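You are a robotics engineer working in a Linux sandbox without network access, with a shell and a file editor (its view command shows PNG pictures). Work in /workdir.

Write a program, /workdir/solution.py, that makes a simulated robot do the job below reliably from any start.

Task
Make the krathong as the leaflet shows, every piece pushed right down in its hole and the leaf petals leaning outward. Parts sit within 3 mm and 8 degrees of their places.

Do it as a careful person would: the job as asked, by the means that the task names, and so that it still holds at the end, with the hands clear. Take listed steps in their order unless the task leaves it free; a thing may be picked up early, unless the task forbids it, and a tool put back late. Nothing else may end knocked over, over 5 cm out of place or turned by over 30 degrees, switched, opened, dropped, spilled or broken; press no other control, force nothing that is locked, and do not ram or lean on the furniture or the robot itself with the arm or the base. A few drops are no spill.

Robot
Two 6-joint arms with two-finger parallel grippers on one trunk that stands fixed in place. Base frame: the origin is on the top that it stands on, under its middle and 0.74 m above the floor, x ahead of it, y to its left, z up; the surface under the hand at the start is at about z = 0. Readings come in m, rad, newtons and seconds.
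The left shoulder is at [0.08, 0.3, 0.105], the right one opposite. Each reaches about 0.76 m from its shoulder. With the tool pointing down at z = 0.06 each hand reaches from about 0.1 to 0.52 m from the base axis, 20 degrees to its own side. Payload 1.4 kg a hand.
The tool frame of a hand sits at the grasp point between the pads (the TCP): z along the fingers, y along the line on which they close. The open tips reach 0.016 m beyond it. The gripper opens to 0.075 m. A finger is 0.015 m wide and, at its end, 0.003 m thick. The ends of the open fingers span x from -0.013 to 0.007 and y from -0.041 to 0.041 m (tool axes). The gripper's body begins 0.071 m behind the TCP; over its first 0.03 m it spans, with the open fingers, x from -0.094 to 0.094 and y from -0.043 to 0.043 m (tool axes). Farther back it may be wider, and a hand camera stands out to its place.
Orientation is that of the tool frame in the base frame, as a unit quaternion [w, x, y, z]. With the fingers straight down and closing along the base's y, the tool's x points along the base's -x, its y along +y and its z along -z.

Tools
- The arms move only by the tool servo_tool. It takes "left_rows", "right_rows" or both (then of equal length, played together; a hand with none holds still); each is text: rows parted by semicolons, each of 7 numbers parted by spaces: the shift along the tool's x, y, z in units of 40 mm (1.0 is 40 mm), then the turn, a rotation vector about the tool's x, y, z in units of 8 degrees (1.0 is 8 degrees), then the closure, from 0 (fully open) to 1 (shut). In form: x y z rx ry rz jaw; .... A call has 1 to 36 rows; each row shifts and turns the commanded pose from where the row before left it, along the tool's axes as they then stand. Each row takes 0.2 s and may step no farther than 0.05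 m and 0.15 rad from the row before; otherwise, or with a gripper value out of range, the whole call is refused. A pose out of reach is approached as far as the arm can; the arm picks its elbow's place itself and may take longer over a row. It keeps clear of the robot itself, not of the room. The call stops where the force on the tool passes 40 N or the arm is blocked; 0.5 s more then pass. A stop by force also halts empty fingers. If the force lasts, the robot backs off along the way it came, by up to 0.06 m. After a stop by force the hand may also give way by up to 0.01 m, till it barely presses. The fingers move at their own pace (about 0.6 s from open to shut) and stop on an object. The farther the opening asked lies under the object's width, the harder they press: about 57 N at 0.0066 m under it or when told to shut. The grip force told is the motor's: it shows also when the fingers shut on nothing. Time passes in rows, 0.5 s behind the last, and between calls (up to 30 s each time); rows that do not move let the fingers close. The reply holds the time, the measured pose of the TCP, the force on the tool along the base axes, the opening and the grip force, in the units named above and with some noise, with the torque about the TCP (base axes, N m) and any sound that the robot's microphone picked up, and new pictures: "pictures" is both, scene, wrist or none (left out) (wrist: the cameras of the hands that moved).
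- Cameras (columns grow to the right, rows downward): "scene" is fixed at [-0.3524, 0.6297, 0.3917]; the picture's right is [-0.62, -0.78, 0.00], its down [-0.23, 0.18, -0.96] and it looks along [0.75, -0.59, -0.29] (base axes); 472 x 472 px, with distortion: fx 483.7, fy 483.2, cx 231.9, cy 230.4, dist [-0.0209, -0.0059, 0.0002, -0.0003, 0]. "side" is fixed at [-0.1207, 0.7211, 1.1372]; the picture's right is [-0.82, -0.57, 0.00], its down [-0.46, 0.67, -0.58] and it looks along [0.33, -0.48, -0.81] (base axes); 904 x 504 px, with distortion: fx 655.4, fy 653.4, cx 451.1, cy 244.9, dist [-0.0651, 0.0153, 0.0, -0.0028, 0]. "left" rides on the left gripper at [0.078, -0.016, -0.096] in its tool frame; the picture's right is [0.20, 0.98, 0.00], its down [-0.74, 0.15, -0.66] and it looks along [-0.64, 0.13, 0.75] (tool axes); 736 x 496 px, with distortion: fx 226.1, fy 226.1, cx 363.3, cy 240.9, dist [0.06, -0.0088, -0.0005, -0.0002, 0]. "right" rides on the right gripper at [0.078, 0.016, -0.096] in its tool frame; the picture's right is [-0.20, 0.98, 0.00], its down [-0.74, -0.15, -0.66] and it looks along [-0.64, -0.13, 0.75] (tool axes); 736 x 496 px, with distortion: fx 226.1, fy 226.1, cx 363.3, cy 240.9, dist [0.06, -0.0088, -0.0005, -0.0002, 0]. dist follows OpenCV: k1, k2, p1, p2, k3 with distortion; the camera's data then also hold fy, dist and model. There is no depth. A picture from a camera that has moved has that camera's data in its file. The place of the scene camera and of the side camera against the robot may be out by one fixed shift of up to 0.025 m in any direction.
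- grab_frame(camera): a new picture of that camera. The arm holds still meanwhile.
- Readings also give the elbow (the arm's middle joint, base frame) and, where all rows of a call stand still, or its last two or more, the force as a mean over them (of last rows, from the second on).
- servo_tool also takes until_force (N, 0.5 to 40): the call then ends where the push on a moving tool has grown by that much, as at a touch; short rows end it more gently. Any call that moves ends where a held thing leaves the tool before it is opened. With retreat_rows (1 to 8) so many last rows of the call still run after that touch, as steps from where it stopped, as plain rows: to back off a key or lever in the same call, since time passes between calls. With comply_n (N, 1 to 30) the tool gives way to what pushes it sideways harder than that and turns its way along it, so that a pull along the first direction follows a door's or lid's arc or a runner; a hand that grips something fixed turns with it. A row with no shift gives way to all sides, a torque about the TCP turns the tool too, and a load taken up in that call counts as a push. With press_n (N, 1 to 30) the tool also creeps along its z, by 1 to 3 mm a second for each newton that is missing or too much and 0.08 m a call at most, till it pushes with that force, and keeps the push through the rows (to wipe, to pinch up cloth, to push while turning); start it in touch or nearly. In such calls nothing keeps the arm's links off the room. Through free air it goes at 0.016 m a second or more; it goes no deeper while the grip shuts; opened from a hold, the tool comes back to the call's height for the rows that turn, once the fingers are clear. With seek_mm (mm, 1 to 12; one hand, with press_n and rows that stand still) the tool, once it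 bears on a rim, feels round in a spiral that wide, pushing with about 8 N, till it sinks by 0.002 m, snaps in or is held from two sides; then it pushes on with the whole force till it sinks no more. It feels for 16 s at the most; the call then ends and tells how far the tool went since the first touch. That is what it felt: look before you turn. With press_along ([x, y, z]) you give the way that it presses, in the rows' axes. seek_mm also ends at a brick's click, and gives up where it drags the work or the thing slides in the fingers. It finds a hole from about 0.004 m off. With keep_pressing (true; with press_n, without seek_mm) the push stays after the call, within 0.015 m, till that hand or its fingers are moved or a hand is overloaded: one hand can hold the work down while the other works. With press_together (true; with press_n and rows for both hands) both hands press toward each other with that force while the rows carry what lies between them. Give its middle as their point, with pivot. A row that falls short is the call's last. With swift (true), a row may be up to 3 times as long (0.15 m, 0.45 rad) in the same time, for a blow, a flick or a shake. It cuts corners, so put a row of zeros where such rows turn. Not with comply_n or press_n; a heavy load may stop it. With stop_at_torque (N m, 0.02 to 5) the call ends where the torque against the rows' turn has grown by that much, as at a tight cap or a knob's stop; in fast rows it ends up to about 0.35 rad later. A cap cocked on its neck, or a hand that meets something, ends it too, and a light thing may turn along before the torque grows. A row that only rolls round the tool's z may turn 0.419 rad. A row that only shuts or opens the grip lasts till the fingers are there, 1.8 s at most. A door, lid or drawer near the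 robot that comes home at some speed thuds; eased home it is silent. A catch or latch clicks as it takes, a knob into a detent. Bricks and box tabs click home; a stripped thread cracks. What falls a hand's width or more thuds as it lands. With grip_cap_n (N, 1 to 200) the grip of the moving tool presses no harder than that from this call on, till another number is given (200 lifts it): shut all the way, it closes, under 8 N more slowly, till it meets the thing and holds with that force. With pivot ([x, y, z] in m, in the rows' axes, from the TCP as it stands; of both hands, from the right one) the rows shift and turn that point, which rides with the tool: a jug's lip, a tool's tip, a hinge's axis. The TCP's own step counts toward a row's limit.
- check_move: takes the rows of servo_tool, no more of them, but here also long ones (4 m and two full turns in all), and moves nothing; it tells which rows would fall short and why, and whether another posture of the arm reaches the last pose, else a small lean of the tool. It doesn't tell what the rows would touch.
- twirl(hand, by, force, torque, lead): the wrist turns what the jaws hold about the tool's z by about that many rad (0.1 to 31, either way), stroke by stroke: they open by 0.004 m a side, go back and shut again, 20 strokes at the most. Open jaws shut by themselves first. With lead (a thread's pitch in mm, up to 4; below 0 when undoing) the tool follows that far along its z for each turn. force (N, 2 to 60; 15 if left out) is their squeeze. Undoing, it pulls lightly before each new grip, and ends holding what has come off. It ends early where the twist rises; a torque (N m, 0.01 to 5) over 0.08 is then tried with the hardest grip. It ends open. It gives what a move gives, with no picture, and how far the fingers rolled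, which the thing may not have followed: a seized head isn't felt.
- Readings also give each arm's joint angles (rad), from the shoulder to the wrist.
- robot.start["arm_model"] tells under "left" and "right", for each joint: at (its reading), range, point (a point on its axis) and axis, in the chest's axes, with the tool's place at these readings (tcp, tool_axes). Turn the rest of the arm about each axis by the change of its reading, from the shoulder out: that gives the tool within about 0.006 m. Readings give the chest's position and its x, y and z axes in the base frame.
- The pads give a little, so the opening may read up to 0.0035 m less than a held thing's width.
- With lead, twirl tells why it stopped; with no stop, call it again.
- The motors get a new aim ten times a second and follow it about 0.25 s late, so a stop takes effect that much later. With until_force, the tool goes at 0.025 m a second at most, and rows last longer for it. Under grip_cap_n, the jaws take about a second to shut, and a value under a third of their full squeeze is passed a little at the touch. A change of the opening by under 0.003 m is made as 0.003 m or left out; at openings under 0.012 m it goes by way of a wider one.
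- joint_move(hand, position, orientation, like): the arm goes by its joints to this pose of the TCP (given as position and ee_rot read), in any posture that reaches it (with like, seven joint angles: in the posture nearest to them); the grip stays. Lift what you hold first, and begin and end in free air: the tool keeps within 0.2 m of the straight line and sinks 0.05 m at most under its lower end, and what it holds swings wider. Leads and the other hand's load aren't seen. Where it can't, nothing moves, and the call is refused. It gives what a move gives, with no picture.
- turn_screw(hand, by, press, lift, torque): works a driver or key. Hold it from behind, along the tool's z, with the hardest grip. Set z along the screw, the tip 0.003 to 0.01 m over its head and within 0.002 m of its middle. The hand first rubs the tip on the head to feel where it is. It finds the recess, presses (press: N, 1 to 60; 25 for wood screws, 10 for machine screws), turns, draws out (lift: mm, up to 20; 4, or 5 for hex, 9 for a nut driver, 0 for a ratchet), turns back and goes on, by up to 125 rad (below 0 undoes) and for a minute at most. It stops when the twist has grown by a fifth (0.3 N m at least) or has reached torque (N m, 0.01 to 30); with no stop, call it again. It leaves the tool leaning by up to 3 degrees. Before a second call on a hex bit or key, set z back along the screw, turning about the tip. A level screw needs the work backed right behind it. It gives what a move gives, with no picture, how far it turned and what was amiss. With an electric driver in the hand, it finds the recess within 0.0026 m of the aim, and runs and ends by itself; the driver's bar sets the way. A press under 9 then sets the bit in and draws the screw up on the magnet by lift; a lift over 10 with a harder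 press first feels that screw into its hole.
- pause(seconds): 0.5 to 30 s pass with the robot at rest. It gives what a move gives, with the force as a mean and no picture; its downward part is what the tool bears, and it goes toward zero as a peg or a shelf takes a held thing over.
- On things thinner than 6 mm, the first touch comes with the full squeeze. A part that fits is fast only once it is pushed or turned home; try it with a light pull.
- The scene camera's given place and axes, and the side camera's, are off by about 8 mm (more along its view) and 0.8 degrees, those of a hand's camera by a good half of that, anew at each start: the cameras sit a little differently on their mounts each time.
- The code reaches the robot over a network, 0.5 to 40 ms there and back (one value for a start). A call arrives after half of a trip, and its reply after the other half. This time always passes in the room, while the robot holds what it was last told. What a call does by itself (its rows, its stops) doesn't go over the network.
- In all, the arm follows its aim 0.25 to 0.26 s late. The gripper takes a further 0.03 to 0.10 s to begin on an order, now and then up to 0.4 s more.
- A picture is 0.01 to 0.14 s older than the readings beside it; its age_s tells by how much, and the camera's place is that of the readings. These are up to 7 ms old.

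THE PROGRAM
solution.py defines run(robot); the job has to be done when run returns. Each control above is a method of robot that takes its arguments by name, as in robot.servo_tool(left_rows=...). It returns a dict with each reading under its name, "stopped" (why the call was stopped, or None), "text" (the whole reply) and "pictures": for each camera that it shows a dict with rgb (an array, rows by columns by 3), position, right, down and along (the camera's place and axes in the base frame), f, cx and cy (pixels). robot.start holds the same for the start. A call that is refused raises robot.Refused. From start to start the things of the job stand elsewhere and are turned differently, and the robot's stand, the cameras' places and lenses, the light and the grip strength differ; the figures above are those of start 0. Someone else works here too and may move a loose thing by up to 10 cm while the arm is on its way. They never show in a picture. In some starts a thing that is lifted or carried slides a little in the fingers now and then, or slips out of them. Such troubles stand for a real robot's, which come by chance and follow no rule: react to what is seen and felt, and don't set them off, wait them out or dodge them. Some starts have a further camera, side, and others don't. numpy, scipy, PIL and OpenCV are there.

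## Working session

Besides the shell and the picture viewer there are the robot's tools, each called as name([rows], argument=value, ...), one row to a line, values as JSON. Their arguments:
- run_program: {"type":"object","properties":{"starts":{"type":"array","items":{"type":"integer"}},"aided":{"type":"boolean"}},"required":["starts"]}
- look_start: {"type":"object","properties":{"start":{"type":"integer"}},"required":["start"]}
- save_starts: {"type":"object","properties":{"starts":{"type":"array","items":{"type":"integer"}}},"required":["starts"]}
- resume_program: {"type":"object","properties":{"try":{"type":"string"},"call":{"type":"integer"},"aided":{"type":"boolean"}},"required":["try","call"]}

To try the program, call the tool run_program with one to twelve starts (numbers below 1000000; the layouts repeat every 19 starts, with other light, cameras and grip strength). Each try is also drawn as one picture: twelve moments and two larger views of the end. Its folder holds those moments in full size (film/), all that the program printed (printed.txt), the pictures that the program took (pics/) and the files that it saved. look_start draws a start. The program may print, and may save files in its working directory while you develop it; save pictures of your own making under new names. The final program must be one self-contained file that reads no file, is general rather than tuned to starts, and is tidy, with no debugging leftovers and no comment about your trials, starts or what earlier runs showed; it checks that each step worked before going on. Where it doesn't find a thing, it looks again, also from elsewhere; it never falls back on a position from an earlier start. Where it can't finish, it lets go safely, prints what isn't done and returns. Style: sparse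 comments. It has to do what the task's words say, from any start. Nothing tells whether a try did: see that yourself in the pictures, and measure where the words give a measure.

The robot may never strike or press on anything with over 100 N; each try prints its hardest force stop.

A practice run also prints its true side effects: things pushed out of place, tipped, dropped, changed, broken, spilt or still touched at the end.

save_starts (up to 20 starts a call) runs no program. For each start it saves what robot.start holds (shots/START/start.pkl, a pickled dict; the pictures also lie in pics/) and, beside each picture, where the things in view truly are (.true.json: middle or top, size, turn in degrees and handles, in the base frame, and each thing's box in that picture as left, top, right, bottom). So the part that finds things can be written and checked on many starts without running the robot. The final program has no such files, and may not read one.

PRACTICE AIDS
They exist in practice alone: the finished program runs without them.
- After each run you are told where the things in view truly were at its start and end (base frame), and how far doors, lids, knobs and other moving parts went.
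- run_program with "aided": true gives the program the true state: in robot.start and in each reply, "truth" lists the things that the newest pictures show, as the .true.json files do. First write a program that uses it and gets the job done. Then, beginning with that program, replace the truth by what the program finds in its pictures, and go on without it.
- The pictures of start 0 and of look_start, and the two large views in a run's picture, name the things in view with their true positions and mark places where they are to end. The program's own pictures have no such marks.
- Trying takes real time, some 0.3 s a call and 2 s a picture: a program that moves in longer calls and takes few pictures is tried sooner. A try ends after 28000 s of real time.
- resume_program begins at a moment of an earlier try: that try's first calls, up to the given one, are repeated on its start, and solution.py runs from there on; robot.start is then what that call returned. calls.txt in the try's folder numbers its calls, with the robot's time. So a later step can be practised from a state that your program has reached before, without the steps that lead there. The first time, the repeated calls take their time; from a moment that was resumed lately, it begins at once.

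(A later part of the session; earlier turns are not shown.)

```bash
cd /workdir && cat prog/i_work.py
```

```text
# ---------------------------------------------------------------- taking and setting pieces

JAW_STIFFNESS, PUSH = 5.3 / MM, 36 * DEG
STEADY = (0.5 * MM, 0.5 * MM, 0.3 * MM), (0.08 * DEG, 0.08 * DEG, 0.35 * DEG)
CREEP, JOLT = (0.1 * MM, 0.3 * DEG), ((0.6 * MM, 0.2 * MM, 0.6 * MM), (0.5 * DEG, 1.5 * DEG, 0.5 * DEG))
GRASP, SLIP = np.array([[[2, 0.7, 2], [4, 8, 4]], [[3, 1, 3], [3, 10, 3]]]) * [[MM], [DEG]]
# How a held piece may have moved: along its axis in mm, and about the line between the fingers in degrees.
SLIPS = [(0, 0), (4, 0), (-5, 0), (0, 12), (0, -12), (8, 0), (4, 20), (4, -20), (-10, 0), (0, 30), (0, -30),
         (0, 50), (0, -50), (0, 75), (0, -75)]
# A petal may also have twisted about its length, or in its own plane.
TWISTS = DEG * np.array([(0, 0, 16), (0, 0, -16), (0, 20, 0), (0, -20, 0), (0, 0, 32), (0, 0, -32)])
GOOD = {'petal': 0.7, 'marigold': 0.63, 'amaranth': 0.63, 'candle': 0.63, 'incense': 0.66}


def off_place(kind, T):
    """How far, and by what angle, a piece is from its place, given its pose in the hole's frame."""
    return norm(T[:3, 3]), norm(rotvec(T)) if kind == 'petal' else np.arccos(min(T[2, 2], 1))


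def stem(kind):
    """How deep a piece goes into its hole."""
    return -piece_shape(kind).points[:, 2].min()


def in_place(kind, T):
    far, wide = off_place(kind, T)
    return far < (3.3 if kind == 'marigold' else 2.6) * MM and wide < 7.5 * DEG


def tip_doubt(piece):
    """By how much, and in which level direction, the place of a fitted piece's tip is least sure."""
    J = piece.T[:2, :3] @ np.hstack([np.eye(3), np.cross(np.eye(3), TIP).T])
    variances, ways = np.linalg.eigh(J @ piece.node.cover @ J.T)
    return np.sqrt(variances[1]), np.r_[ways[:, 1], 0]


class Worker(Planner):
    """Handles one piece at a time, and checks each step in the pictures."""

    def __init__(self, robot):
        super().__init__(robot)
        self.stale, self.attempt = False, None

    def fix(self, arms, pieces, holders=()):
        """Takes pictures, and fits the hands' poses and these pieces to them."""
        views = [self.look(arm) for arm in arms]
        for view in views:
            if view.arm.held:
                view.arm.held.node.parent = view.node
        others = self.things() + [arm.held for arm in arms if arm.held]
        matches = fit(views, self.pin(holders, STEADY) + pieces, others, (6, 3, 2, 1.5))
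        if holders and self.gone(matches, holders[0]):
            self.stale = True
            raise Setback('the base or a rack has been moved')
        for view in views:
            view.arm.drift = view.node.T @ inv(view.arm.tool()) @ view.arm.drift
        for piece in pieces:
            piece.quality = quality(matches, piece) - max(0.4 - tint_share(views, piece), 0) * (piece.kind != 'incense')
        return SimpleNamespace(views=views, matches=matches, others=others)

    def holders_near(self, spot):
        ranked = sorted((holder.distance(spot[None])[0], k) for k, holder in enumerate(self.holders()))
        return [self.holders()[k] for far, k in ranked if far < 0.12]

    def withdraw(self, arm, far=HOVER):
        """Moves the hand out of a tight place by the clearest straight way."""
        T = arm.tool()
        mix = np.linspace(0, 1, 5)[:, None]
        ways = mix * EZ - (1 - mix) * T[:3, 2]
        ways = unit(np.vstack([ways, np.repeat(ways, 8, 0) + RNG.normal(0, 0.3, (40, 3))]))
        q = arm.joints(shifted(T, far * np.array([0.1, 0.25, 0.5, 1])[:, None, None] * ways).reshape(-1, 4, 4))
        other = self.other(arm)
        things = self.obstacles() + [self.as_obstacle(other, margin=0)]
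        room = self.room(arm, np.nan_to_num(q).clip(Q_LOW, Q_HIGH), arm.width, things, self.load(arm), True)
        cost = np.log1p(np.exp(-room.clip(-5 * MM) / (2 * MM)).sum(1)) + 10 * (-slack(q)).clip(0) + 9 * (slack(q) < -0.14)
        cost = cost.reshape(4, -1).sum(0) + 0.5 * (np.arange(len(ways)) > 4)
        self.slide(arm, shifted(T, far * ways[np.argmin(cost)]), 5 * MM)

    def refit(self, arm, piece):
        """Looks at a loose piece from where the hand is."""
        piece.node.loosen(((2 * MM, 2 * MM, 0.4 * MM), (1.5 * DEG, 1.5 * DEG, 4 * DEG)))
        T, known, rack = piece.T, piece.quality, self.racks[1]
        # One picture can't tell how far off a stick is, but its hole can.
        for kind, hole in rack.holes if piece.kind in STICKS and self.in_hole(piece) else ():
            if kind == piece.kind and gap(rack.T @ hole, T)[0] < 10 * MM:
                piece.node = Node(hole, (0.4 * MM, DEG), rack.node)
        seen = self.fix([arm], [piece], self.holders_near(T[:3, 3]))
        piece.node.T, piece.node.parent, eye = piece.T, None, apply(inv(T), seen.views[0].eye())
        if piece.quality < SURE[piece.kind] - 0.17:
            piece.node.reset(T)
            hidden = agreement(seen.matches, piece)[1] < 0.3 * len(piece.shape.outline(eye)[0])
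            edge_on = piece.kind == 'petal' and abs(unit(eye) @ [0, 0.97, -0.25]) < 0.3 and piece.quality > 0.3
            piece.quality = known * (hidden or edge_on)
            if not piece.quality:
                raise Setback('the %s is not where it was' % piece.kind)
        piece.quality = max(piece.quality, known)

    def hold(self, arm, kind, T):
        """Notes a piece as held about like this."""
        arm.held = Piece(kind, T)
        arm.held.node.reset(T, GRASP * (0.5 if kind in STICKS else 1), GRIPS[kind].middle)
        arm.held.shape = piece_shape(kind, 1.0 if kind in STICKS else round(np.clip(arm.width / GRIPS[kind].width, 0.7, 1), 2))
        arm.held.node.cover = np.linalg.inv(arm.held.node.info)

    def poise(self, arm, kind, room):
        """The jaws shut in steps of 3 mm, and bite again after a faint touch. Opens them so that a step ends in a firm one."""
        starts = [width for width in GRIPS[kind].firm + MM * np.array([13, 10]) if width < room + 2 * MM]
        for width in starts * 2 or [room]:
            self.grip(arm, width, grip_cap_n=200)
            if abs(arm.width - width) < 0.3 * MM:
                break

    def close(self, arm, piece, room):
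        """Shuts the fingers on a piece; tells whether they have it."""
        kind, grip = piece.kind, GRIPS[piece.kind]
        T = inv(squared(kind, inv(piece.T) @ arm.tool()))
        for attempt in range(4):
            if kind not in STICKS:
                self.poise(arm, kind, room)
            self.grip(arm, 0, grip_cap_n=grip.force)
            if arm.width < 0.55 * grip.width:
                return False
            squeeze, pressed = arm.squeeze - 0.35 * grip.force, arm.width < grip.firm + 1.2 * MM
            if kind in STICKS or (squeeze > 0.35 or pressed and kind in FLOWERS) and squeeze < 3.6 + attempt:
                break
        if kind not in STICKS:
            # An order this near to the jaws' own aim leaves them as they are.
            self.grip(arm, arm.width - arm.squeeze / JAW_STIFFNESS + 1.4 * MM)
        self.hold(arm, kind, aligned(kind, T, arm.width))
        return True

    def release(self, arm):
        """Opens the fingers; the piece is noted where they had it."""
        piece = Piece(arm.held.kind, arm.tool() @ arm.held.node.T, (2 * MM, 4 * DEG))
        piece.quality, arm.held = 0, None
        self.loose.append(piece)
        self.grip(arm, GRIPS[piece.kind].slack, grip_cap_n=200)
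        return piece

    def buried(self, piece):
        """Whether a pose puts the piece's tip into the base where there is no hole."""
        tip = apply(inv(self.base.T) @ piece.T, TIP)
        return (self.base.shape.distance(tip[None])[0] < -1.5 * MM
                and min(norm((tip - T[:3, 3])[:2]) for _, T in HOLES) > 3 * MM)

    def check_hold(self, arm, arms, holders=(), touched=False):
        """Finds how the piece sits in the fingers; it may have slid, or swung about the line between them."""
        piece, grip, thin = arm.held, GRIPS[arm.held.kind], arm.held.kind == 'incense'
        piece.node.loosen(JOLT if touched else CREEP, grip.middle)
        before, cover, scale = piece.node.T, piece.node.cover, 0.4 if thin else 1
        seen = self.fix(arms, [piece], holders)
        # One picture can't tell where a thin stick is.
        if thin and len(arms) == 1 and arm.width > 0.55 * grip.width:
            piece.node.T, piece.node.cover = before, cover
            return seen

        def finding(matches, doubt, fits):
            return evidence(matches, piece, doubt + 0.2 * self.buried(piece)), piece.node.T, piece.node.cover, fits

        found = [finding(seen.matches, 0, piece.quality)]
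        guesses = [swung(piece.kind, before, scale * angle * DEG) @ pose(p=slide * MM * EZ) for slide, angle in SLIPS]
        if piece.kind == 'petal':
            guesses[5:5] = before @ pose(p=grip.middle) @ pose(rot(TWISTS)) @ pose(p=-grip.middle)
        for guess in guesses:
            if max(found, key=lambda each: each[0])[3] > GOOD[piece.kind] and not (touched and len(found) < 3):
                break
            piece.node.reset(guess, scale * SLIP, grip.middle)
            matches = fit(seen.views, [piece], seen.others, (8, 5, 3, 2, 1.5), [view.node for view in seen.views])
            found.append(finding(matches, 0.06 + gap(guess, before)[1] / (800 * DEG), quality(matches, piece)))
        _, piece.node.T, piece.node.cover, piece.quality = max(found, key=lambda each: each[0])
        pinched = in_pads(apply(piece.node.T, grip.line)).max() > -2 * MM
        blind = piece.quality < SURE[piece.kind] - 0.17
        if arm.width < 0.55 * grip.width or arm.squeeze < 0.6 and (blind or not pinched):
            self.release(arm)
            raise Setback('the %s has left the fingers' % piece.kind)
        return seen

    def pick(self, plan):
        arm, piece, kind, grip = plan.arm, plan.piece, plan.piece.kind, GRIPS[plan.piece.kind]
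        arm.asked, self.attempt = plan.width, piece.T @ plan.G
        self.travel(arm, arm.joints(backed(self.attempt, HOVER)), make_way=True)
        self.refit(arm, piece)
        plan = self.plan_pick(piece, arm, plan.outlook, 4, plan)
        if plan.risk > HOPELESS + 1:
            raise Setback('no room for the fingers')
        arm.asked, T = plan.width, piece.T @ plan.G
        centre = apply(piece.T, grip.middle)
        self.settle(arm, backed(T, 14 * MM), MM, PAD)
        self.refit(arm, piece)
        T = self.attempt = shifted(T, apply(piece.T, grip.middle) - centre)
        tips = apply(T, PAD + np.outer([-0.5, 0.5], EY) * (plan.width + 3 * MM))
        low = clearance(tips - MM * EZ, self.holders()).min() < 1.5 * MM
        self.settle(arm, backed(T, 4 * MM), MM, PAD, 0.7)
        self.slide(arm, shifted(T, -MM * low * EZ), 3 * MM, 0.6)
        standing = self.in_hole(piece)
        if not self.close(arm, piece, plan.width):
            self.grip(arm, plan.width, grip_cap_n=200)
            piece.quality = 0
            raise Setback('the fingers missed the %s' % kind)
        self.loose.remove(piece)
        if standing:
            self.slide(arm, shifted(T, (stem(kind) + 5 * MM) * piece.T[:3, 2]), 3 * MM)
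        self.withdraw(arm, 15 * MM if standing else 30 * MM)
        self.check_hold(arm, [arm])

    def shove(self, plan):
        """Pushes a lying piece along, with the fingers astride its end."""
        arm, piece, centre = plan.arm, plan.piece, plan.piece.centre
        arm.asked, self.attempt = plan.width, plan.path[0]
        self.travel(arm, arm.joints(backed(plan.path[0], HOVER)), make_way=True)
        self.refit(arm, piece)
        path = shifted(plan.path, (piece.centre - centre) * [1, 1, 0])
        self.settle(arm, backed(path[0], 10 * MM), MM, PAD)
        piece.quality = 0
        for k, T in enumerate(path):
            # Near its foot, an arm's friction reads as a large force.
            self.slide(arm, T, 4 * MM, until_force=min(8 + 2.5 / norm(T[:3, 3] - foot(arm.hand)), 39))
            self.slide(arm, T, shake=0.5)
            piece.node.reset(shifted(plan.end, T[:3, 3] - path[-1, :3, 3]) if k else piece.T)
            miss = apply(T, PAD) - apply(arm.tool(), PAD)
            if norm(miss) > (12 if k else 4) * MM:
                raise Setback('the %s does not slide' % piece.kind)
            # Tips that lag behind rub on the table.
            arm.lead[2] += 1.5 * MM if norm(miss[:2]) > 4 * MM else 0.5 * miss[2].clip(-1.5 * MM, 3 * MM)
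        self.slide(arm, shifted(T, 6 * MM * unit(path[0, :3, 3] - T[:3, 3])))
        self.withdraw(arm)

    def upright(self, arm, plan):
        """Swings the piece in the light grip, by short pushes of the other hand's finger tips."""
        helper, kind, goal = self.other(arm), arm.held.kind, lean(arm.held.node.T) - plan.swing

        def next_push():
            rest = lean(arm.held.node.T) - goal
            swing = rest / (abs(rest) // PUSH + 1)
            return swing, arm.tool() @ pushing(kind, arm.held.node.T, swing, plan.R, np.linspace(0, 1, 4))

        self.travel(arm, plan.q, make_way=True)
        self.grip(helper, GRIPS[kind].fork)
        self.travel(helper, helper.joints(next_push()[1][0]))
        self.check_hold(arm, self.arms)
        self.settle(helper, next_push()[1][1], MM, NOSE)
        self.check_hold(arm, self.arms)
        for _ in range(4):
            swing, stops = next_push()
            self.slide(helper, stops[2:-2], 2.5 * MM, 0.4)
            self.hold(arm, kind, swung(kind, arm.held.node.T, swing))
            self.slide(helper, stops[-2], 4 * MM)
            self.check_hold(arm, self.arms, touched=True)
            if (lean(arm.held.node.T) - goal) * np.sign(plan.swing) < 7 * DEG or askew(kind, arm.held.node.T) > 11 * DEG:
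                break
        self.slide(helper, stops[-1])
        self.check_hold(arm, self.arms)

    def lay_down(self, arm, outlook):
        T = self.plan_rest(arm, outlook)
        if T is None:
            raise Setback('no place to lay the %s down' % arm.held.kind)
        self.travel(arm, arm.joints(backed(T, HOVER)), make_way=True)
        self.settle(arm, shifted(T, 4 * MM * EZ), 1.5 * MM)
        self.slide(arm, T, 2 * MM)
        self.grip(arm, GRIPS[self.release(arm).kind].wide)
        self.withdraw(arm)

    def watch(self, arm, T, hole, unsure):
        """Takes the other hand's camera to where it sees the hole and the piece over it, across the unsure direction."""
        helper, piece = self.other(arm), arm.held
        stands = arm.joints(np.array([T, shifted(T, 30 * MM * EZ), backed(T, HOVER)])).clip(Q_LOW, Q_HIGH)
        points = apply(hole, np.vstack([MOUTHS[piece.kind][::2], along(3 * MM * EZ, 35 * MM * EZ, 4 * MM)]))
        helper.asked = OPEN
        q = self.viewpoints(helper, hole[:3, 3] + 0.02 * EZ, (0.13, 0.26), (12, 65), 900,
                            [self.as_obstacle(arm, each, GRIPS[piece.kind].wide) for each in stands])
        if not len(q):
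            return None
        eyes = (helper.tool(q) @ helper.mount())[:, :3, 3]
        seen = self.in_sight(helper, q, points, 40)
        hiding = [*arm.blockers(), *self.seated.values()]
        hiding += [Thing(piece.shape.solids[-1], arm.tool() @ piece.node.T)] * (piece.kind in FLOWERS)
        for eye, row in zip(eyes, seen):
            for thing in hiding:
                row &= ~thing.crossed(eye, points, MM)
        rays = hole[:3, 3] - eyes
        worth = (seen.mean(1) + 0.05) * (0.15 + np.abs(np.cross(unit(rays), unsure)[:, 2])) / norm(rays)
        if piece.kind == 'petal':
            worth *= 0.2 + np.minimum(np.abs(unit(rays) @ hole[:3, 1]) / 0.45, 1)
        for k in np.argsort(-worth)[:4]:
            path = self.route(helper, q[k], self.obstacles(), 60)
            if path is not None:
                return self.run_through(helper, path)
        return None

    def locate(self, arm, T, k):
        """Looks from new sides till the place of the held piece's tip is sure."""
        for _ in range(3):
            self.watch(arm, T, self.hole(k), tip_doubt(arm.held)[1])
            self.check_hold(arm, self.arms, [self.holder_of(k)])
            if tip_doubt(arm.held)[0] < 0.25 * MM and arm.held.quality > 0.5:
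                break

    def seat(self, piece, k):
        self.loose.remove(piece)
        piece.node, piece.quality, self.seated[k] = Node(HOLES[k][1], parent=self.base.node), 1.0, piece
        self.base.shape = base_shape(tuple(sorted(self.seated)))

    def suspects(self, views, holes, unseen):
        """Those of the holes whose pieces the pictures show out of place; a hidden piece counts if `unseen`."""
        found = []
        for k in holes:
            piece = self.seated[k]
            piece.node.reset(HOLES[k][1], ((0.6 * MM, 0.6 * MM, 3 * MM), 4 * DEG))
            matches = fit(views, [piece], self.things(), (5, 3, 2, 1.5), [self.base.node] + [view.node for view in views])
            fine = quality(matches, piece) > SURE[piece.kind] - 0.17 and in_place(piece.kind, inv(HOLES[k][1]) @ piece.node.T)
            if not fine and (unseen or agreement(matches, piece)[1] > 30):
                found.append(k)
        return found

    def inspect(self, holes):
        """Looks at seated pieces from new sides; one that is twice not seen in its place counts as loose again."""
        for first in (True, False):
            if holes:
                points, views = np.vstack([apply(self.hole(k), np.outer([0.01, 0.03], EZ)) for k in holes]), []
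                others = [piece for k, piece in self.seated.items() if k not in holes]
                for arm in self.arms:
                    views += self.survey(arm, points, 2 + (len(holes) > 5), (0.17, 0.25), views, others)
                if self.gone(self.align(views), self.base):
                    self.stale = True
                    raise Setback('the base has been moved')
                holes = self.suspects(views, holes, first)
        for k in holes:
            piece = self.seated.pop(k)
            piece.node, piece.quality = Node(piece.T), 0
            self.loose.append(piece)
        self.base.shape = base_shape(tuple(sorted(self.seated)))

    def set_in(self, arm, k, spin):
        """Feels the held piece's tip into a hole, takes it right down and lets go."""
        piece, kind, aside = arm.held, arm.held.kind, np.zeros(3)
        depth, end, holders = stem(kind), -stem(kind) * EZ, [self.holder_of(k)]

        def goal(height):
            return shifted(self.hole(k) @ spin @ inv(piece.node.T), height * EZ)

        def tip():
            return apply(piece.T, end) - self.hole(k)[:3, 3]

        def lowest():
            for height in MM * np.array([-2, 0, 3, 6]):
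                if np.isfinite(self.rate(arm, goal(height), GRIPS[kind].slack, self.obstacles(), depth * EZ, HOPELESS + 2)):
                    return height
            raise Setback('the %s has turned in the fingers' % kind)

        self.attempt = goal(0)
        self.travel(arm, arm.joints(goal(depth + 12 * MM)), make_way=True)
        self.check_hold(arm, [arm], holders)
        for attempt in range(9):
            if attempt % 3 == 0:
                self.locate(arm, goal(0), k)
            for _ in range(3):
                lowest()
                self.settle(arm, goal(depth + 5 * MM), 0.8 * MM, apply(piece.node.T, end))
                read = apply(arm.tool() @ piece.node.T, end)
                self.check_hold(arm, self.arms, holders)
                if norm(apply(piece.T, end) - read) < 1.5 * MM:
                    break
            self.settle(arm, shifted(goal(depth + 1.8 * MM), aside), 0.45 * MM, apply(piece.node.T, end), 0.6)
            self.slide(arm, shifted(goal(depth - 5 * MM), aside), 0.5 * MM, 0.5)
            self.check_hold(arm, self.arms, holders, True)
            if tip()[2] < -2.5 * MM and norm(tip()[:2]) < 2.5 * MM:
                break
            aside = ((-0.35 * tip()).clip(-MM, MM) + RNG.normal(0, 0.12 * MM * min(attempt + 1, 4), 3)) * [1, 1, 0]
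            self.slide(arm, shifted(arm.tool(), 10 * MM * EZ), 3 * MM)
            self.check_hold(arm, self.arms, holders, True)
        else:
            raise Setback('the %s did not go in' % kind)
        for _ in range(2):
            low = lowest()
            self.slide(arm, goal(low), 0.9 * MM, 0.4)
            self.check_hold(arm, self.arms, holders, True)
            if tip()[2] + depth < max(low, 0) + 3 * MM:
                break
        piece = self.release(arm)
        if k >= len(HOLES):
            piece.upright = True
            return self.withdraw(arm)
        self.seat(piece, k)
        self.withdraw(arm)
        self.inspect(self.suspects(self.fix(self.arms, [], [self.base]).views, [k], True))

    def carry_on(self, arm):
        """Sets the held piece, uprighting it first where that helps; else lays it down for a better grasp."""
        outlook = self.outlook(arm.held.kind)
        for attempt in range(4):
            kind, T = arm.held.kind, arm.held.node.T
            plan = self.plan_setting(arm, outlook, T[None])[0]
            firm = askew(kind, T) < 8 * DEG and frailty(kind, T[None])[0] < (4.5 if kind == 'petal' else 9)
            swing = attempt < 3 and firm and plan.cost > outlook.demand.min() + 2.5 and self.plan_upright(arm, outlook, plan.cost)
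            if not swing:
                break
            self.upright(arm, swing)
        if np.isfinite(plan.cost):
            self.set_in(arm, plan.hole, plan.spin)
        else:
            self.lay_down(arm, outlook)
```

```bash
cd /workdir && cat prog/j_job.py; cat prog/d_rig.py
```

```text
# ---------------------------------------------------------------- the job

class Job(Worker):
    """Works through the leaflet, and looks again whenever the map is in doubt."""

    def count_seated(self):
        for piece in list(self.loose):
            for k in self.free_holes(piece.kind):
                if piece.quality > SURE[piece.kind] - 0.1 and in_place(piece.kind, inv(self.hole(k)) @ piece.T):
                    self.seat(piece, k)

    def look_again(self):
        """Maps the table anew."""
        self.park()
        self.unseen = [block((0.14, -0.8, 0), (0.7, 0.7, 0.15))] * self.stale
        try:
            views = [view for arm in self.arms for view in self.sweep(arm, 7)]
            matches = self.align(views)
            if self.gone(matches, self.base):
                above = []
                for arm in self.arms:
                    above += self.survey(arm, apply(self.base.T, ring(0.1)), 2, (0.26, 0.34), above)
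                self.trace_base(above)
                views += above
            if any(self.gone(matches, rack) for rack in self.racks):
                self.racks = [locate_rack([view for view in views if view.arm is arm], arm.hand) or rack
                              for arm, rack in zip(self.arms, self.racks)]
        finally:
            self.unseen = []
        self.stale = False
        self.search(views)

    def clear_doubts(self, kind):
        for piece in [piece for piece in self.loose if not piece.sure and piece.kind == kind]:
            for radius in (0.06, 0.13):
                if self.missing(kind):
                    self.look_closer(piece.centre, radius)
        if self.missing(kind) and not any(piece.kind == kind and piece.sure for piece in self.loose):
            self.look_again()
        self.count_seated()

    def work_on(self, kind):
        """Does the next step for this kind of piece."""
        if self.stale:
            self.look_again()
        for arm in self.arms:
            if arm.held:
                return self.carry_on(arm)
        self.clear_doubts(kind)
        if not self.free_holes(kind):
            return None
        pieces, outlook = [piece for piece in self.loose if piece.kind == kind], self.outlook(kind)
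        plan = self.choose(pieces, outlook)
        if plan and plan.risk < 2.6:
            return self.pick(plan)
        risk = plan.risk if plan else np.inf
        for piece in [plan.piece] if plan else [piece for piece in pieces if piece.sure]:
            shove = self.plan_shove(piece, outlook)
            if shove and shove.cost < 2.5 * risk - 2.5:
                return self.shove(shove)
            clearing = risk > 4 and kind not in STICKS and self.plan_clearing(piece, outlook)
            if clearing:
                return self.pick(clearing)
        if not plan:
            del self.failed[:2]
            for piece in pieces:
                piece.quality = 0
            raise Setback('no %s can be taken' % kind)
        return self.pick(plan)

    def attempted(self, step, *arguments):
        """Tells whether a step worked; if not, the hands are taken clear and its pose is shunned from then on."""
        self.attempt, troubles = None, (Setback, self.robot.Refused, ValueError, IndexError)
        try:
            step(*arguments)
            return True
        except troubles as why:
            print('Setback:', why)
        self.failed = self.failed[-7:] + [self.attempt] * (self.attempt is not None)
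        for arm in self.arms:
            if self.room(arm, arm.q[None], arm.width, self.obstacles(), self.load(arm))[0] < 15 * MM:
                with contextlib.suppress(*troubles):
                    self.withdraw(arm, 30 * MM)
            if arm.held:
                with contextlib.suppress(*troubles):
                    self.check_hold(arm, [arm])
        return False

    def let_go(self):
        for arm in self.arms:
            for _ in range(3):
                if arm.held:
                    self.attempted(lambda: self.lay_down(arm, self.outlook(arm.held.kind)))
            if arm.held:
                self.attempted(self.release, arm)

    def set_kind(self, kind, patience):
        self.turn, setbacks = kind, 0
        for _ in range(4 * len(self.free_holes(kind)) + 50):
            if not self.free_holes(kind) or setbacks > patience:
                break
            done = len(self.seated)
            if not self.attempted(self.work_on, kind):
                setbacks += 1 if any(piece and piece.kind == kind for piece in self.loose + [arm.held for arm in self.arms]) else 5
            setbacks *= len(self.seated) <= done
        self.let_go()

    def set_all(self):
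        for patience in (30, 8, 4):
            for kind in COUNTS:
                self.set_kind(kind, patience)
            if self.stale:
                self.attempted(self.look_again)
            if self.attempted(self.inspect, sorted(self.seated)) and len(self.seated) == len(HOLES):
                break

    def make(self):
        if any(self.attempted(self.look_around) for _ in range(3)):
            self.set_all()
        any(self.attempted(self.park) for _ in range(3))
        for kind in COUNTS:
            if self.free_holes(kind):
                print('Not done: %d of %d %s holes are not filled' % (len(self.free_holes(kind)), COUNTS[kind], kind))
        if len(self.seated) == len(HOLES):
            print('The krathong is made.')


def run(robot):
    Job(robot).make()

# ---------------------------------------------------------------- the arms

OPEN = 75 * MM
ROOM, FAR = 10 * MM, 35 * MM
PARK, ALOFT = np.array([[0, -0.35, 1.6, 1.3, 1.57, 0], [0, -0.25, 0.9, 1.3, 1.57, 0]])
# How far the hand may go for a turn of each joint.
LEVERS = np.array([0.45, 0.45, 0.35, 0.25, 0.2, 0.12])
SHAKE = 0.012 * np.array([1, 1, -1.4, 0.8, -1, 1])
# What the readings may be out by: joint zeros, the foot's pose, the camera's pose on the hand, and sag.
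ERROR_SPREAD = np.r_[DEG * np.array([1, 1, 1, 4, 4, 2]), [12 * MM] * 3, [DEG] * 3, [6 * MM] * 3, [0.5 * DEG] * 3,
                     [0.3 * DEG] * 4]


class Arm:
    def __init__(self, hand, start):
        self.hand, self.error, self.held = hand, np.zeros(len(ERROR_SPREAD)), None
        self.gains = np.ones(3, np.float32)
        # Near its present posture: how a picture has corrected the pose, and how far the aim must lead the tool.
        self.drift, self.lead = np.eye(4), np.zeros(3)
        # Postures that the robot found too near to its body, and by how much they were misjudged.
        self.barred = []
        self.read(start)
        self.aim, self.asked = self.q, OPEN
        picture = start['pictures'][hand]
        self.lens = Lens(picture)
        self.given_mount = inv(fk(hand, self.q)) @ camera_pose(picture)

    def read(self, reply):
        angles = np.delete(reply[self.hand + '_joint angles'], 2)
        finer = ik(self.hand, pose(fk(self.hand, angles)[:3, :3], reply[self.hand + '_position']))
        self.q = finer if np.abs(finer - angles).max() < 0.01 else angles
        self.width, self.squeeze = reply[self.hand + '_grip_width'], reply[self.hand + '_gripper_force']

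    def offsets(self, q, error):
        fore = q[..., 1] + q[..., 2] - np.pi / 2
        sag = np.zeros(np.shape(q))
        sag[..., 1] = error[18] * np.sin(q[..., 1]) + error[19] * np.cos(fore)
        sag[..., 2] = error[20] * np.cos(fore)
        sag[..., 3] = error[21] * np.cos(fore + q[..., 3])
        return error[:6] + sag

    def stand(self, error):
        return self.drift @ pose(p=foot(self.hand)) @ twist(error[6:12]) @ pose(p=-foot(self.hand))

    def mount(self, error=None):
        return self.given_mount @ twist((self.error if error is None else error)[12:18])

    def tool(self, q=None, error=None):
        """Where the tool truly is at these readings."""
        q, error = self.q if q is None else q, self.error if error is None else error
        return self.stand(error) @ fk(self.hand, q + self.offsets(q, error))

    def joints(self, T):
        """The readings at which the tool truly is at these poses."""
        q = ik(self.hand, inv(self.stand(self.error)) @ T)
        return q - self.offsets(q - self.error[:6], self.error)

    def balls(self, q, width, load=None):
        """Centres and radii of balls that fill the arm: the links first, then the hand and its load."""
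        stand, local = self.stand(self.error), hand_balls(self.hand, width, load)
        tool, points = chain(self.hand, q + self.offsets(q, self.error))
        up = np.cross(points[:, 4] - points[:, 3], np.cross(EZ, points[:, 0] - foot(self.hand)))
        corner = points[:, 1] + 0.035 * unit(points[:, 2] - points[:, 1] + 0.2 * (points[:, 1] - points[:, 0]))
        links = np.concatenate([LINK_BLEND @ points, np.stack([corner, points[:, 4] + 0.055 * unit(up)], 1)], 1)
        centres = np.concatenate([links, apply(tool, local[..., :3])], 1)
        return apply(stand, centres), np.r_[LINK_RADII, hand_balls(self.hand, 0, load)[:, 3]]

    def blockers(self, joints=5):
        """The arm as it hides things from a camera, up to a joint or whole."""
        points = np.vstack([foot(self.hand), chain(self.hand, self.q + self.offsets(self.q, self.error))[1][:joints]])
        links = [Solid(np.vstack([a + 0.04 * BEVELS, b + 0.04 * BEVELS])) for a, b in zip(points, points[1:])]
        motor = Shape([Solid(lathe([(0.033, -0.08), (0.033, -0.2)], 8) - CRANK * EX),
                       Solid(box((0, -0.034, -0.122), (0.104, 0.01, -0.09)) * [1, SIDE[self.hand], 1])])
        hand = [Thing(motor, self.tool()), Thing(gripper(self.width), self.tool())]
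        return [Thing(Shape(links), self.stand(self.error))] + hand * (joints == 5)


def link_balls():
    ends = np.eye(5)
    blend = [(1 - s) * ends[a] + s * ends[a + 1] for a, count in enumerate((6, 2, 5, 2)) for s in np.arange(count) / count]
    return np.array(blend + [ends[4]]), MM * np.array([60] + [48] * 5 + [55] * 2 + [45] * 5 + [52] * 3 + [55, 48])


LINK_BLEND, LINK_RADII = link_balls()
LINKS = len(LINK_RADII)


class Balls:
    """An arm as an obstacle."""

    def __init__(self, centres, radii):
        self.centres, self.radii = centres, radii
        self.points = np.vstack([centres - radii[:, None], centres + radii[:, None]])

    def distance(self, P):
        return piecemeal(lambda part: (cdist(part, self.centres) - self.radii).min(1), P)


def gaps(centres, radii, things):
    """The gap between each ball and the nearest thing or the table, up to FAR."""
    flat, r = centres.reshape(-1, 3), np.broadcast_to(radii, centres.shape[:-1]).ravel()
    out = np.minimum(flat[:, 2] - r, FAR)
    low = np.flatnonzero(flat[:, 2] - r < 0.15 + FAR)
    for thing in things:
        T = thing.T
        corners = apply(T, thing.shape.points)
        a, b = corners.min(0), corners.max(0)
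        near = low if b[2] < 0.15 else np.arange(len(flat))
        for k in (1, 0, 2):
            near = near[np.abs(flat[near, k] - (a[k] + b[k]) / 2) - r[near] < (b[k] - a[k]) / 2 + FAR]
        if len(near):
            out[near] = np.minimum(out[near], thing.shape.distance(apply(inv(T), flat[near])) - r[near])
    return out.reshape(centres.shape[:-1])


def rod_distance(P, a, b):
    t = (((P - a) * (b - a)).sum(-1) / ((b - a) ** 2).sum(-1)).clip(0, 1)
    return norm(P - a - t[..., None] * (b - a))


def own_gaps(hand, q, balls):
    """The gaps between a hand's balls and the zones round the robot's body, which it keeps out of by its readings."""
    tool, points = chain(hand, q)
    P, R1, shoulder = apply(tool, balls[..., :3]), turn(EZ, -SIDE[hand] * q[:, 0]), MM * np.array([12, 0, 100])
    upper = apply(pose(R1 @ turn(EY, q[:, 1]), points[:, 0]), MM * np.array([[5, 0, 41], [-63, 0, 264]]))
    plate = np.abs(np.abs(P) - MM * np.array([61.5, 300, 0])) - MM * np.array([33.5, 102, 58])
    zones = [norm(plate.clip(0)) + plate.max(-1).clip(None, 0),
             norm(P - (foot(hand) + R1 @ shoulder)[:, None]) - 55 * MM, norm(P - foot(hand) * [1, -1, 1] - shoulder) - 55 * MM,
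             rod_distance(P, upper[:, :1], upper[:, 1:]) - 40 * MM,
             norm((P + 35 * MM * EX)[..., :2]) - 40 * MM, rod_distance(P, -0.01 * EX, 0.08 * EZ - 0.01 * EX) - 62 * MM]
    return np.min(zones, 0) - balls[..., 3] + np.where(balls[..., 0] > 0.08, 5 * MM, -1.5 * MM)


def shortfall(reply):
    return next((text for key, text in reply.items() if 'out of reach' in key or 'fall short' in key), None)


class Rig:
    """Moves the arms round what is known to be on the table."""

    def __init__(self, robot):
        self.robot = robot
        self.left, self.right = Arm('left', robot.start), Arm('right', robot.start)
        self.arms = (self.left, self.right)

    def other(self, arm):
        return self.right if arm is self.left else self.left

    def obstacles(self):
        raise NotImplementedError

    def load(self, arm):
        return None

    def as_obstacle(self, arm, q=None, width=None, margin=14 * MM):
        centres, radii = arm.balls((arm.q if q is None else q)[None], arm.width if width is None else width,
                                   self.load(arm))
        return Thing(Balls(centres[0], radii + margin))

    def room(self, arm, q, width, things, load=None, each=False):
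        """The least gap between the arm, in each of these postures, and the things or the robot itself."""
        centres, radii = arm.balls(q, width, load)
        out = gaps(centres[:, 2:], radii[2:], things)
        own = own_gaps(arm.hand, q, hand_balls(arm.hand, width, load))
        own -= np.max([0 * q[:, 0]] + [excess * np.exp(-(np.abs(q - old) @ LEVERS / 0.2) ** 2)
                                       for old, excess in arm.barred], 0)[:, None]
        # With its wrist over its foot, an arm can't follow the rows.
        ahead = ((centres[:, LINKS - 3] - foot(arm.hand)) * polar(-SIDE[arm.hand] * q[:, 0])).sum(1) - 0.05
        out = np.minimum(np.minimum(out[:, LINKS - 2:], own), np.minimum(out[:, :LINKS - 2].min(1), ahead)[:, None])
        return out if each else out.min(1)

    def rows(self, arm, path, width):
        T = fk(arm.hand, np.vstack([arm.aim, path]))
        steps = untwist(inv(T[:-1]) @ T[1:]) / np.repeat([40 * MM, 8 * DEG], 3)
        return ';'.join(' '.join('%.6f' % v for v in [*step, 1 - width / OPEN]) for step in steps)

    def take(self, reply):
        for arm in self.arms:
            arm.read(reply)
        return reply

    def aim_anew(self, arm, q):
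        """Rows count from the robot's last aim; where that is in doubt, it is given outright."""
        T = fk(arm.hand, q)
        quaternion = np.roll(Rotation.from_matrix(T[:3, :3]).as_quat(), 1)
        arm.aim = q
        with contextlib.suppress(self.robot.Refused):
            self.take(self.robot.joint_move(hand=arm.hand, position=T[:3, 3].tolist(), orientation=quaternion.tolist(),
                                            like=np.insert(q, 2, 0).tolist()))

    def play(self, arm, path, **options):
        for k in range(0, len(path), 36):
            part, lag = np.array(path[k:k + 36]), (arm.aim - arm.q).clip(-0.015, 0.015)
            rows = {arm.hand + '_rows': self.rows(arm, part, arm.asked)}
            trouble = shortfall(self.robot.check_move(**rows))
            if trouble:
                own = own_gaps(arm.hand, part, hand_balls(arm.hand, arm.width)).min(1)
                if 'meet' in trouble and own.min() < ROOM:
                    arm.barred.append((part[own.argmin()], max(own.min(), 0) + (2 + len(arm.barred) / 2) * MM))
                raise Setback(trouble)
            reply = self.take(self.robot.servo_tool(**rows, **options))
            arm.aim, trouble = part[-1], reply['stopped'] or shortfall(reply)
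            if trouble:
                self.aim_anew(arm, (arm.q + lag).clip(Q_LOW, Q_HIGH))
                raise Setback(trouble)

    def grip(self, arm, width, **options):
        arm.asked = width
        self.take(self.robot.servo_tool(**{arm.hand + '_rows': self.rows(arm, [arm.aim], width)}, **options))

    def run_through(self, arm, path):
        """Follows a route through free air to its end."""
        arm.drift, arm.lead = np.eye(4), np.zeros(3)
        self.play(arm, [*path, path[-1], path[-1]])
        far, wide = gap(fk(arm.hand, arm.aim), fk(arm.hand, arm.q))
        if far > 20 * MM or wide > 0.06:
            self.aim_anew(arm, arm.aim)

    def slide(self, arm, stops, step=8 * MM, shake=0.0, **options):
        """Goes along straight lines, bent only where a joint would pass its limit. Shaking undoes the joints' friction."""
        stops = [arm.tool(arm.aim), *shifted(np.reshape(stops, (-1, 4, 4)), arm.lead)]
        path = arm.joints(np.vstack([straight(A, B, step) for A, B in zip(stops, stops[1:])]))
        if slack(path).min() < -0.15:
            raise Setback('out of reach')
        if shake:
            path = np.vstack([path] + [path[-1]] * 8)
            k = np.arange(len(path))[::-1, None]
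            path = path + shake * SHAKE * (-1) ** k * np.minimum(k / 8, 1) * ((k <= 8) | (step < MM))
        self.play(arm, limited(path), **options)

    def settle(self, arm, T, within=0.7 * MM, point=np.zeros(3), shake=0.8):
        """Corrects the aim till the readings put this point of the tool in its place."""
        for gain in (0.7, 0.5, 0.4, 0.3):
            self.slide(arm, T, shake=shake)
            miss = apply(T, point) - apply(arm.tool(), point)
            if norm(miss * [1, 1, 0.5]) < within:
                return
            arm.lead = (arm.lead + gain * miss).clip(-8 * MM, 8 * MM)
        if norm(miss * [1, 1, 0.5]) > 6 * MM:
            raise Setback('something is in the way of the %s hand' % arm.hand)

    def raised(self, arm, q, rise):
        """A posture with the tool higher by so much, leaning outward as far as it has to."""
        T = arm.tool(q)
        axis = unit(np.cross(T[:3, 3] - foot(arm.hand), EZ))
        options = arm.joints(pose(turn(axis, DEG * np.arange(0, 60, 2)) @ T[:3, :3], T[:3, 3] + rise * EZ))
        fine = slack(options) > 0.02
        return options[np.argmax(fine)] if fine.any() else q

    def trace(self, arm, stops, things):
        """Postures at short steps through the stops, and the room at each."""
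        path = [stops[0][None]]
        for a, b in zip(stops, stops[1:]):
            n = int(np.abs(b - a) @ LEVERS / (9 * MM)) + 1
            path.append(a + (b - a) * np.arange(1, n + 1)[:, None] / n)
        path = np.vstack(path)
        return path, self.room(arm, path, max(arm.asked, arm.width), things, self.load(arm))

    def stops(self, arm, ends, things, patience):
        """Postures between which the arm keeps clear: over the top if that does, else by trees grown from both ends."""
        least = np.minimum(self.room(arm, ends, max(arm.asked, arm.width), things, self.load(arm)), ROOM) - 1.5 * MM

        def reach(*stops):
            path, room = self.trace(arm, stops, things)
            tight = room < (least + 0.05 * np.abs(path[:, None] - ends) @ LEVERS).min(1).clip(None, ROOM)
            return not tight.any(), path[max(np.argmax(np.r_[tight, True]) - 1, 0)]

        def nearest(tree, q):
            return min(tree, key=lambda branch: np.abs(branch[-1] - q) @ LEVERS)

        for attempt in range(14):
            rises = RNG.uniform(0.01, 0.07 if attempt < 7 else 0.2, 2)
            stops = [ends[0], *[self.raised(arm, q, rise) for q, rise in zip(ends, rises) if attempt], ends[1]]
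            if reach(*stops)[0]:
                return stops
        trees = [[[end]] for end in ends]
        for attempt in range(patience):
            own, far = trees[attempt % 2], trees[1 - attempt % 2]
            aim = own[RNG.integers(len(own))][-1]
            aim = self.raised(arm, aim, RNG.uniform(0, 0.1)) + RNG.normal(0, 0.3 * RNG.random() ** 2, 6) / LEVERS * 0.6
            branch = nearest(own, aim)
            tip = reach(branch[-1], aim.clip(Q_LOW + 0.03, Q_HIGH - 0.03))[1]
            if np.abs(tip - branch[-1]).max() > 0.02:
                own.append(branch + [tip])
                other = nearest(far, tip)
                if reach(tip, other[-1])[0]:
                    found = (own[-1] + other[::-1])[::-1 if attempt % 2 else 1]
                    stops, k = found[:1], 0
                    while k < len(found) - 1:
                        k = next(n for n in range(len(found) - 1, k, -1) if n == k + 1 or reach(found[k], found[n])[0])
                        stops.append(found[k])
                    return stops
        return None

    def route(self, arm, goal, things, patience=500):
        """Rows to the goal that keep clear of the things and the other arm; short ones where it is tight."""
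        ends, other = np.array([arm.aim, goal]), self.as_obstacle(self.other(arm))
        centres, radii = arm.balls(ends, max(arm.asked, arm.width), self.load(arm))
        other.shape.radii -= np.clip(ROOM - min((other.distance(each) - radii).min() for each in centres), 0, 14 * MM)
        things = things + [other]
        stops = self.stops(arm, ends, things, patience)
        if stops is None:
            return None
        path, room = self.trace(arm, stops, things)
        T = fk(arm.hand, path)
        far, wide = gap(T[:-1], T[1:])
        way = np.r_[0, np.cumsum(np.maximum(far, 0.3 * wide))]
        pace = np.minimum(1.1 * ndimage.minimum_filter1d(room, 5), 12 * MM + 0.6 * (way[-1] - way)).clip(8 * MM, 38 * MM)
        ticks = np.r_[0, np.cumsum(np.diff(way) / pace[1:])]
        at = np.linspace(0, ticks[-1], int(ticks[-1]) + 2)[1:]
        return np.stack([np.interp(at, ticks, angles) for angles in path.T], -1)

    def travel(self, arm, goal, make_way=False, patience=500):
        """Goes to a posture; the other arm makes way if it may and has to."""
        if np.isnan(goal).any():
            raise Setback('out of reach')
        other, goal, path = self.other(arm), goal.clip(Q_LOW + 0.01, Q_HIGH - 0.01), None
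        if not arm.held and arm.asked < arm.width - 5 * MM:
            self.grip(arm, arm.asked)
        arm.drift, arm.lead = np.eye(4), np.zeros(3)
        for aside in [other.q, PARK, ALOFT][:3 if make_way else 1]:
            last = aside is ALOFT or not make_way
            if path is None and (last or self.apart(arm, goal, other, aside) > 6 * ROOM):
                if aside is not other.q:
                    with contextlib.suppress(Setback):
                        self.travel(other, aside)
                path = self.route(arm, goal, self.obstacles(), patience if last else 80)
        if path is None:
            raise Setback('no clear way for the %s arm' % arm.hand)
        self.run_through(arm, path)

    def apart(self, arm, q, other, other_q):
        (a, ra), (b, rb) = arm.balls(q[None], OPEN), other.balls(other_q[None], OPEN)
        return (cdist(a[0], b[0]) - ra[:, None] - rb).min()

    def look(self, arm, hiding=()):
        other = self.other(arm)
        for _ in range(3):
            picture = self.robot.grab_frame(camera=arm.hand)['pictures'][arm.hand]
            if gap(camera_pose(picture), fk(arm.hand, arm.q) @ arm.given_mount)[1] < 0.22 * DEG:
                break
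            self.grip(arm, arm.asked)
        return View(arm, picture['rgb'], [*arm.blockers(3), *other.blockers(), *hiding])

    def viewpoints(self, arm, targets, distance, elevation, most=250, also=()):
        """Clear postures from which the hand's camera has one of the targets in its picture."""
        count, targets = 30000, np.atleast_2d(targets)
        targets = targets[RNG.integers(len(targets), size=count)]
        pitch, yaw, roll = RNG.uniform([0.2, -1, -2], [2.1, 1, 2], (count, 3)).T
        R = (turn(EZ, heading(targets - foot(arm.hand)) + RNG.normal(0, 0.3, count)) @ turn(EY, pitch)
             @ turn(EZ, yaw) @ turn(EX, roll) @ TOOL_AT_REST @ arm.mount()[:3, :3])
        spot = np.c_[RNG.uniform([-0.9, -0.8], [0.9, 0.1], (count, 2)), np.ones(count)]
        ray = (R @ unit(spot)[..., None])[..., 0]
        k = np.abs(np.arcsin(-ray[:, 2]) / DEG - np.mean(elevation)) < np.ptp(elevation) / 2
        q = arm.joints(pose(R, targets - RNG.uniform(*distance, (count, 1)) * ray)[k] @ inv(arm.mount()))
        q = q[slack(q) > 0.04][:most]
        if not len(q):
            return q
        things = [*self.obstacles(), self.as_obstacle(self.other(arm)), *also]
        return q[self.room(arm, q, arm.asked, things, self.load(arm)) > ROOM + 2 * MM]

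    def in_sight(self, arm, q, points, margin=15):
        """Which points the camera has in its picture, past its own fingers, in each posture."""
        local = apply(inv(arm.tool(q)), points)
        mount = arm.mount()
        seen = arm.lens.covers(apply(inv(mount), local), margin)
        seen[seen] = ~gripper(arm.asked).crossed(mount[:3, 3], local[seen], 3 * MM)
        return seen
```

```bash
cd /workdir && awk '$1>=1725 && $1<=1812' runs/051_start52/log.txt | cut -c1-300; ls runs/051_start52 runs/051_start52/states | tr '\n' ' ' | cut -c1-900; cat tmp/s4.py tmp/u1.py tmp/rp.py
```

```text
1727   fix inc q0.52 moved [-0.6 -0.5 0.2|-2.0 0.3 0.1] dr 0.8 0.8 hole 32.1|2.5 tip [-4.4  2.7 15.3] s0.47 w3.7 f18.3 l27 sh1.00/15,0.89/908
1733   fix inc q0.59 moved [-1.6 -4.0 5.1|-5.6 1.7 -0.1] dr 1.7 0.6 hole 36.7|8.3 tip [-0.8  6.9 20.1] s1.51 w3.7 f18.7 l33 sh1.00/9,0.87/885
1739   fix inc q0.60 moved [1.7 3.1 2.9|1.8 -1.2 0.1] dr 1.4 0.8 hole 39.5|6.2 tip [-3.8  3.6 22.9] s0.28 w3.7 f18.2 l31 sh1.00/13,0.87/850
1749   fix inc q0.52 moved [-0.3 -1.4 8.2|-1.4 1.2 -0.0] dr 0.2 0.5 hole 36.1|1.5 tip [-2.9  0.6 19.6] s0.33 w3.7 f18.3 l32 sh1.00/10,0.87/844
1749 !! SETBACK the incense has turned in the fingers < work_on carry_on set_in set_in lowest
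1754   fix inc q0.39 moved [0.0 0.0 0.0|0.0 0.0 0.0] dr 0.0 w3.7 f18.5 l32 
1755 == upright incense by right lean 32 swing 24 cost 0.9 at [ 0.27 -0.28  0.1 ] (4521 s, cpu 328, 294 MB)
1761 !! SETBACK stopped in row 21 (left hand): the force on the tool passed its limit at 40 N (the readings are from after the stop); the commanded pose is now the measured one < work_on carry_on upright upright travel run_through play
1764   fix inc q0.15 moved [0.0 0.0 0.0|0.0 0.0 0.0] dr 0.0 w3.7 f17.8 l32 
1764   call 1760 left stopped in row 21 (left hand): the force on the tool passed its limit at 40 N (the reading [1.24 0.04 1.92 0.69 2.11 0.16] [-2.  4.  3.]
1764   call 1761 joint_move left
1765 == upright incense by right lean 32 swing 24 cost 0.9 at [ 0.22 -0.18  0.09] (4634 s, cpu 329, 294 MB)
1772   fix inc q0.64 moved [0.7 0.3 -12.9|2.1 -1.6 0.0] dr 1.0 1.0 w3.7 f18.5 l30 
1778   fix inc q0.72 moved [0.0 0.0 -0.0|0.0 -0.0 0.0] dr 1.9 1.9 w3.7 f18.7 l30 
1784   fix inc q0.74 moved [0.4 -6.3 -0.2|-8.6 0.1 0.0] dr 1.1 1.1 w4.0 f19.5 l16 
1790   fix inc q0.76 moved [-0.5 -5.5 0.7|-4.1 -0.1 -0.1] dr 1.4 1.4 w4.0 f19.1 l12 
1794   fix inc q0.75 moved [-0.1 0.1 0.0|0.1 0.0 -0.1] dr 0.5 0.5 w4.0 f19.3 l11 
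1794   lean now 11 hold 5.6
1795 == set incense in 16 by right lean 11 (4719 s, cpu 331, 294 MB)
1803   fix inc q0.00 moved [0.0 0.0 0.0|0.0 0.0 0.0] dr 0.0 hole 54.7|2.3 tip [-27.5  38.   12.8] s0.28 w4.0 f19.1 l11 sh0.00/0,0.00/0
1807   gone 0 sh0.31/16,0.14/841
1807 !! SETBACK the base or a rack has been moved < work_on carry_on set_in set_in locate check_hold check_hold fix fix
1810   fix inc q0.67 moved [0.0 0.0 0.0|0.0 0.0 0.0] dr 0.0 w4.0 f19.5 l13 sh0.31/16,0.14/841
1810   call 1797 left stopped in row 8 (left hand): the held thing left the tool; the commanded pose is now the  [ 0.64 -0.13  1.89  0.64  1.56  0.49] [ 2. -0.  0.]
1810   call 1798 joint_move left
1811 == look again (4809 s, cpu 334, 294 MB)
runs/051_start52: calls.pkl calls.txt film film.png fits log.txt map.pkl pics printed.txt solution.py states  runs/051_start52/states: 0134.pkl 0160.pkl 0170.pkl 0209.pkl 0238.pkl 0305.pkl 0324.pkl 0365.pkl 0388.pkl 0423.pkl 0447.pkl 0491.pkl 0538.pkl 0559.pkl 0587.pkl 0638.pkl 0662.pkl 0701.pkl 0732.pkl 0773.pkl 0794.pkl 0827.pkl 0847.pkl 0889.pkl 0924.pkl 0946.pkl 0987.pkl 1014.pkl 1048.pkl 1089.pkl 1115.pkl 1149.pkl 1186.pkl 1211.pkl 1253.pkl 1288.pkl 1314.pkl 1353.pkl 1379.pkl 1413.pkl 1447.pkl 1486.pkl 1512.pkl 1551.pkl 1577.pkl 1623.pkl 1652.pkl 1693.pkl 1718.pkl 1755.pkl 1765.pkl 1795.pkl 1811.pkl 1878.pkl 1929.pkl 1994.pkl 2059.pkl 2109.pkl 2132.pkl 2198.pkl 2222.pkl 
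from rp import *
run,call,a,b,hand=sys.argv[1],int(sys.argv[2]),int(sys.argv[3]),int(sys.argv[4]),sys.argv[5]
S=resume(run,call,Job);arm=getattr(S,hand);L=S.tape.log
names={id(t):n for n,t in [('base',S.base),('rackL',S.racks[0]),('rackR',S.racks[1])]+[('back%d'%k,t) for k,t in enumerate(S.backdrop)]+[('loose '+p.kind,p) for p in S.loose]+[('seated%d'%k,p) for k,p in S.seated.items()]}
for i in range(a-1,b):
    name,k,r=L[i]
    if name in('grab_frame','check_move'): continue
    for x in S.arms: x.read(r)
    T=arm.tool();c,rad=arm.balls(arm.q[None],arm.width)
    g=sorted((gaps(c[:,2:],rad[2:],[t]).min(),names.get(id(t),'stand'),gaps(c[:,2:],rad[2:],[t]).argmin()) for t in S.obstacles())[:3]
    print(i+1,name[:5],len(k.get(hand+'_rows','').split(';')),(T[:3,3]*1e3).round(1),'z',T[:3,2].round(2),'F',np.round(r[hand+'_ft_force']),'q',arm.q.round(2),['%.1f %s %d'%(x*1e3,n,j) for x,n,j in g])
# where does a spot show in the recorded pictures: u1.py RUN state a b x y z
from rp import *
run,call,a,b=sys.argv[1],int(sys.argv[2]),int(sys.argv[3]),int(sys.argv[4]);spot=np.array(list(map(float,sys.argv[5:8])))
half=float(sys.argv[8]) if len(sys.argv)>8 else .07
S=resume(run,call,Job);ims=[]
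for n,arms in S.looks():
    if n>b: break
    if n<a: continue
    for arm in arms:
        v=S.look(arm)
        if v.sees(spot[None])[0] and norm(v.eye()-spot)<.6:
            im=crop(v,[],spot,half,200);cv2.putText(im,'%d%s'%(n,arm.hand[0]),(2,12),0,.45,(255,255,255));ims.append(im)
print(len(ims))
if len(ims)>24: ims=[ims[int(k)] for k in np.linspace(0,len(ims)-1,24)]
while len(ims)%6: ims.append(ims[0]*0)
cv2.imwrite('m.png',np.vstack([np.hstack(ims[k:k+6]) for k in range(0,len(ims),6)]))
"""Replays the looks of a recorded try from one of its saved states."""
from hd import *
import os,re,json
class Tape:
    def __init__(s,run):
        s.dir=min(glob.glob('/workdir/runs/%s*'%run),key=len);s.log=pickle.load(open(s.dir+'/calls.pkl','rb'))
        s.first=min(int(f[:4]) for f in os.listdir(s.dir+'/states')) if 'look_around' not in open(s.dir+'/solution.py').read() else 0
        pics=sorted((int(f.split('_')[0]),f) for f in os.listdir(s.dir+'/pics') if f.endswith('png') and not f.startswith('000'))
        grabs=[i for i,l in enumerate(s.log) if l[0]=='grab_frame'];s.pic=dict(zip(grabs[::-1],[f for _,f in pics][::-1]))
    def rgb(s,i): return cv2.imread(s.dir+'/pics/'+s.pic[i])[...,::-1].copy()
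def resume(run,call,cls=None):
    T=Tape(run)
    class Rep(cls or Worker):
        def look(S,arm,*a):
            i=S.queue[arm.hand];return View(arm,T.rgb(i),arm.blockers(3)+S.other(arm).blockers())
        def looks(S):
            """Yields the call number and the arms at each group of pictures."""
            S.queue={}
            for i in range(call-T.first,len(T.log)):
                name,k,r=T.log[i]
                if name=='grab_frame':
                    S.queue[k['camera']]=i
                    if i+1==len(T.log) or T.log[i+1][0]!='grab_frame': yield i+1+T.first,[a for a in S.arms if a.hand in S.queue];S.queue={}
                elif name!='check_move':
                    for a in S.arms:
                        q=a.q;a.read(r)
                        if np.abs(a.q-q).max()>.25: a.drift=np.eye(4)
    d=pickle.load(open(T.dir+'/states/%04d.pkl'%call,'rb'))
    class R: start=d['start'];Refused=Exception
    last=[l for l in T.log[:call-T.first] if l[0] not in('grab_frame','check_move')]
    R.start=dict(d['start'],**last[-1][2]) if last else d['start']
    S=begin(Rep,R,T.dir+'/states/%04d.pkl'%call);S.tape=T
    return S
```

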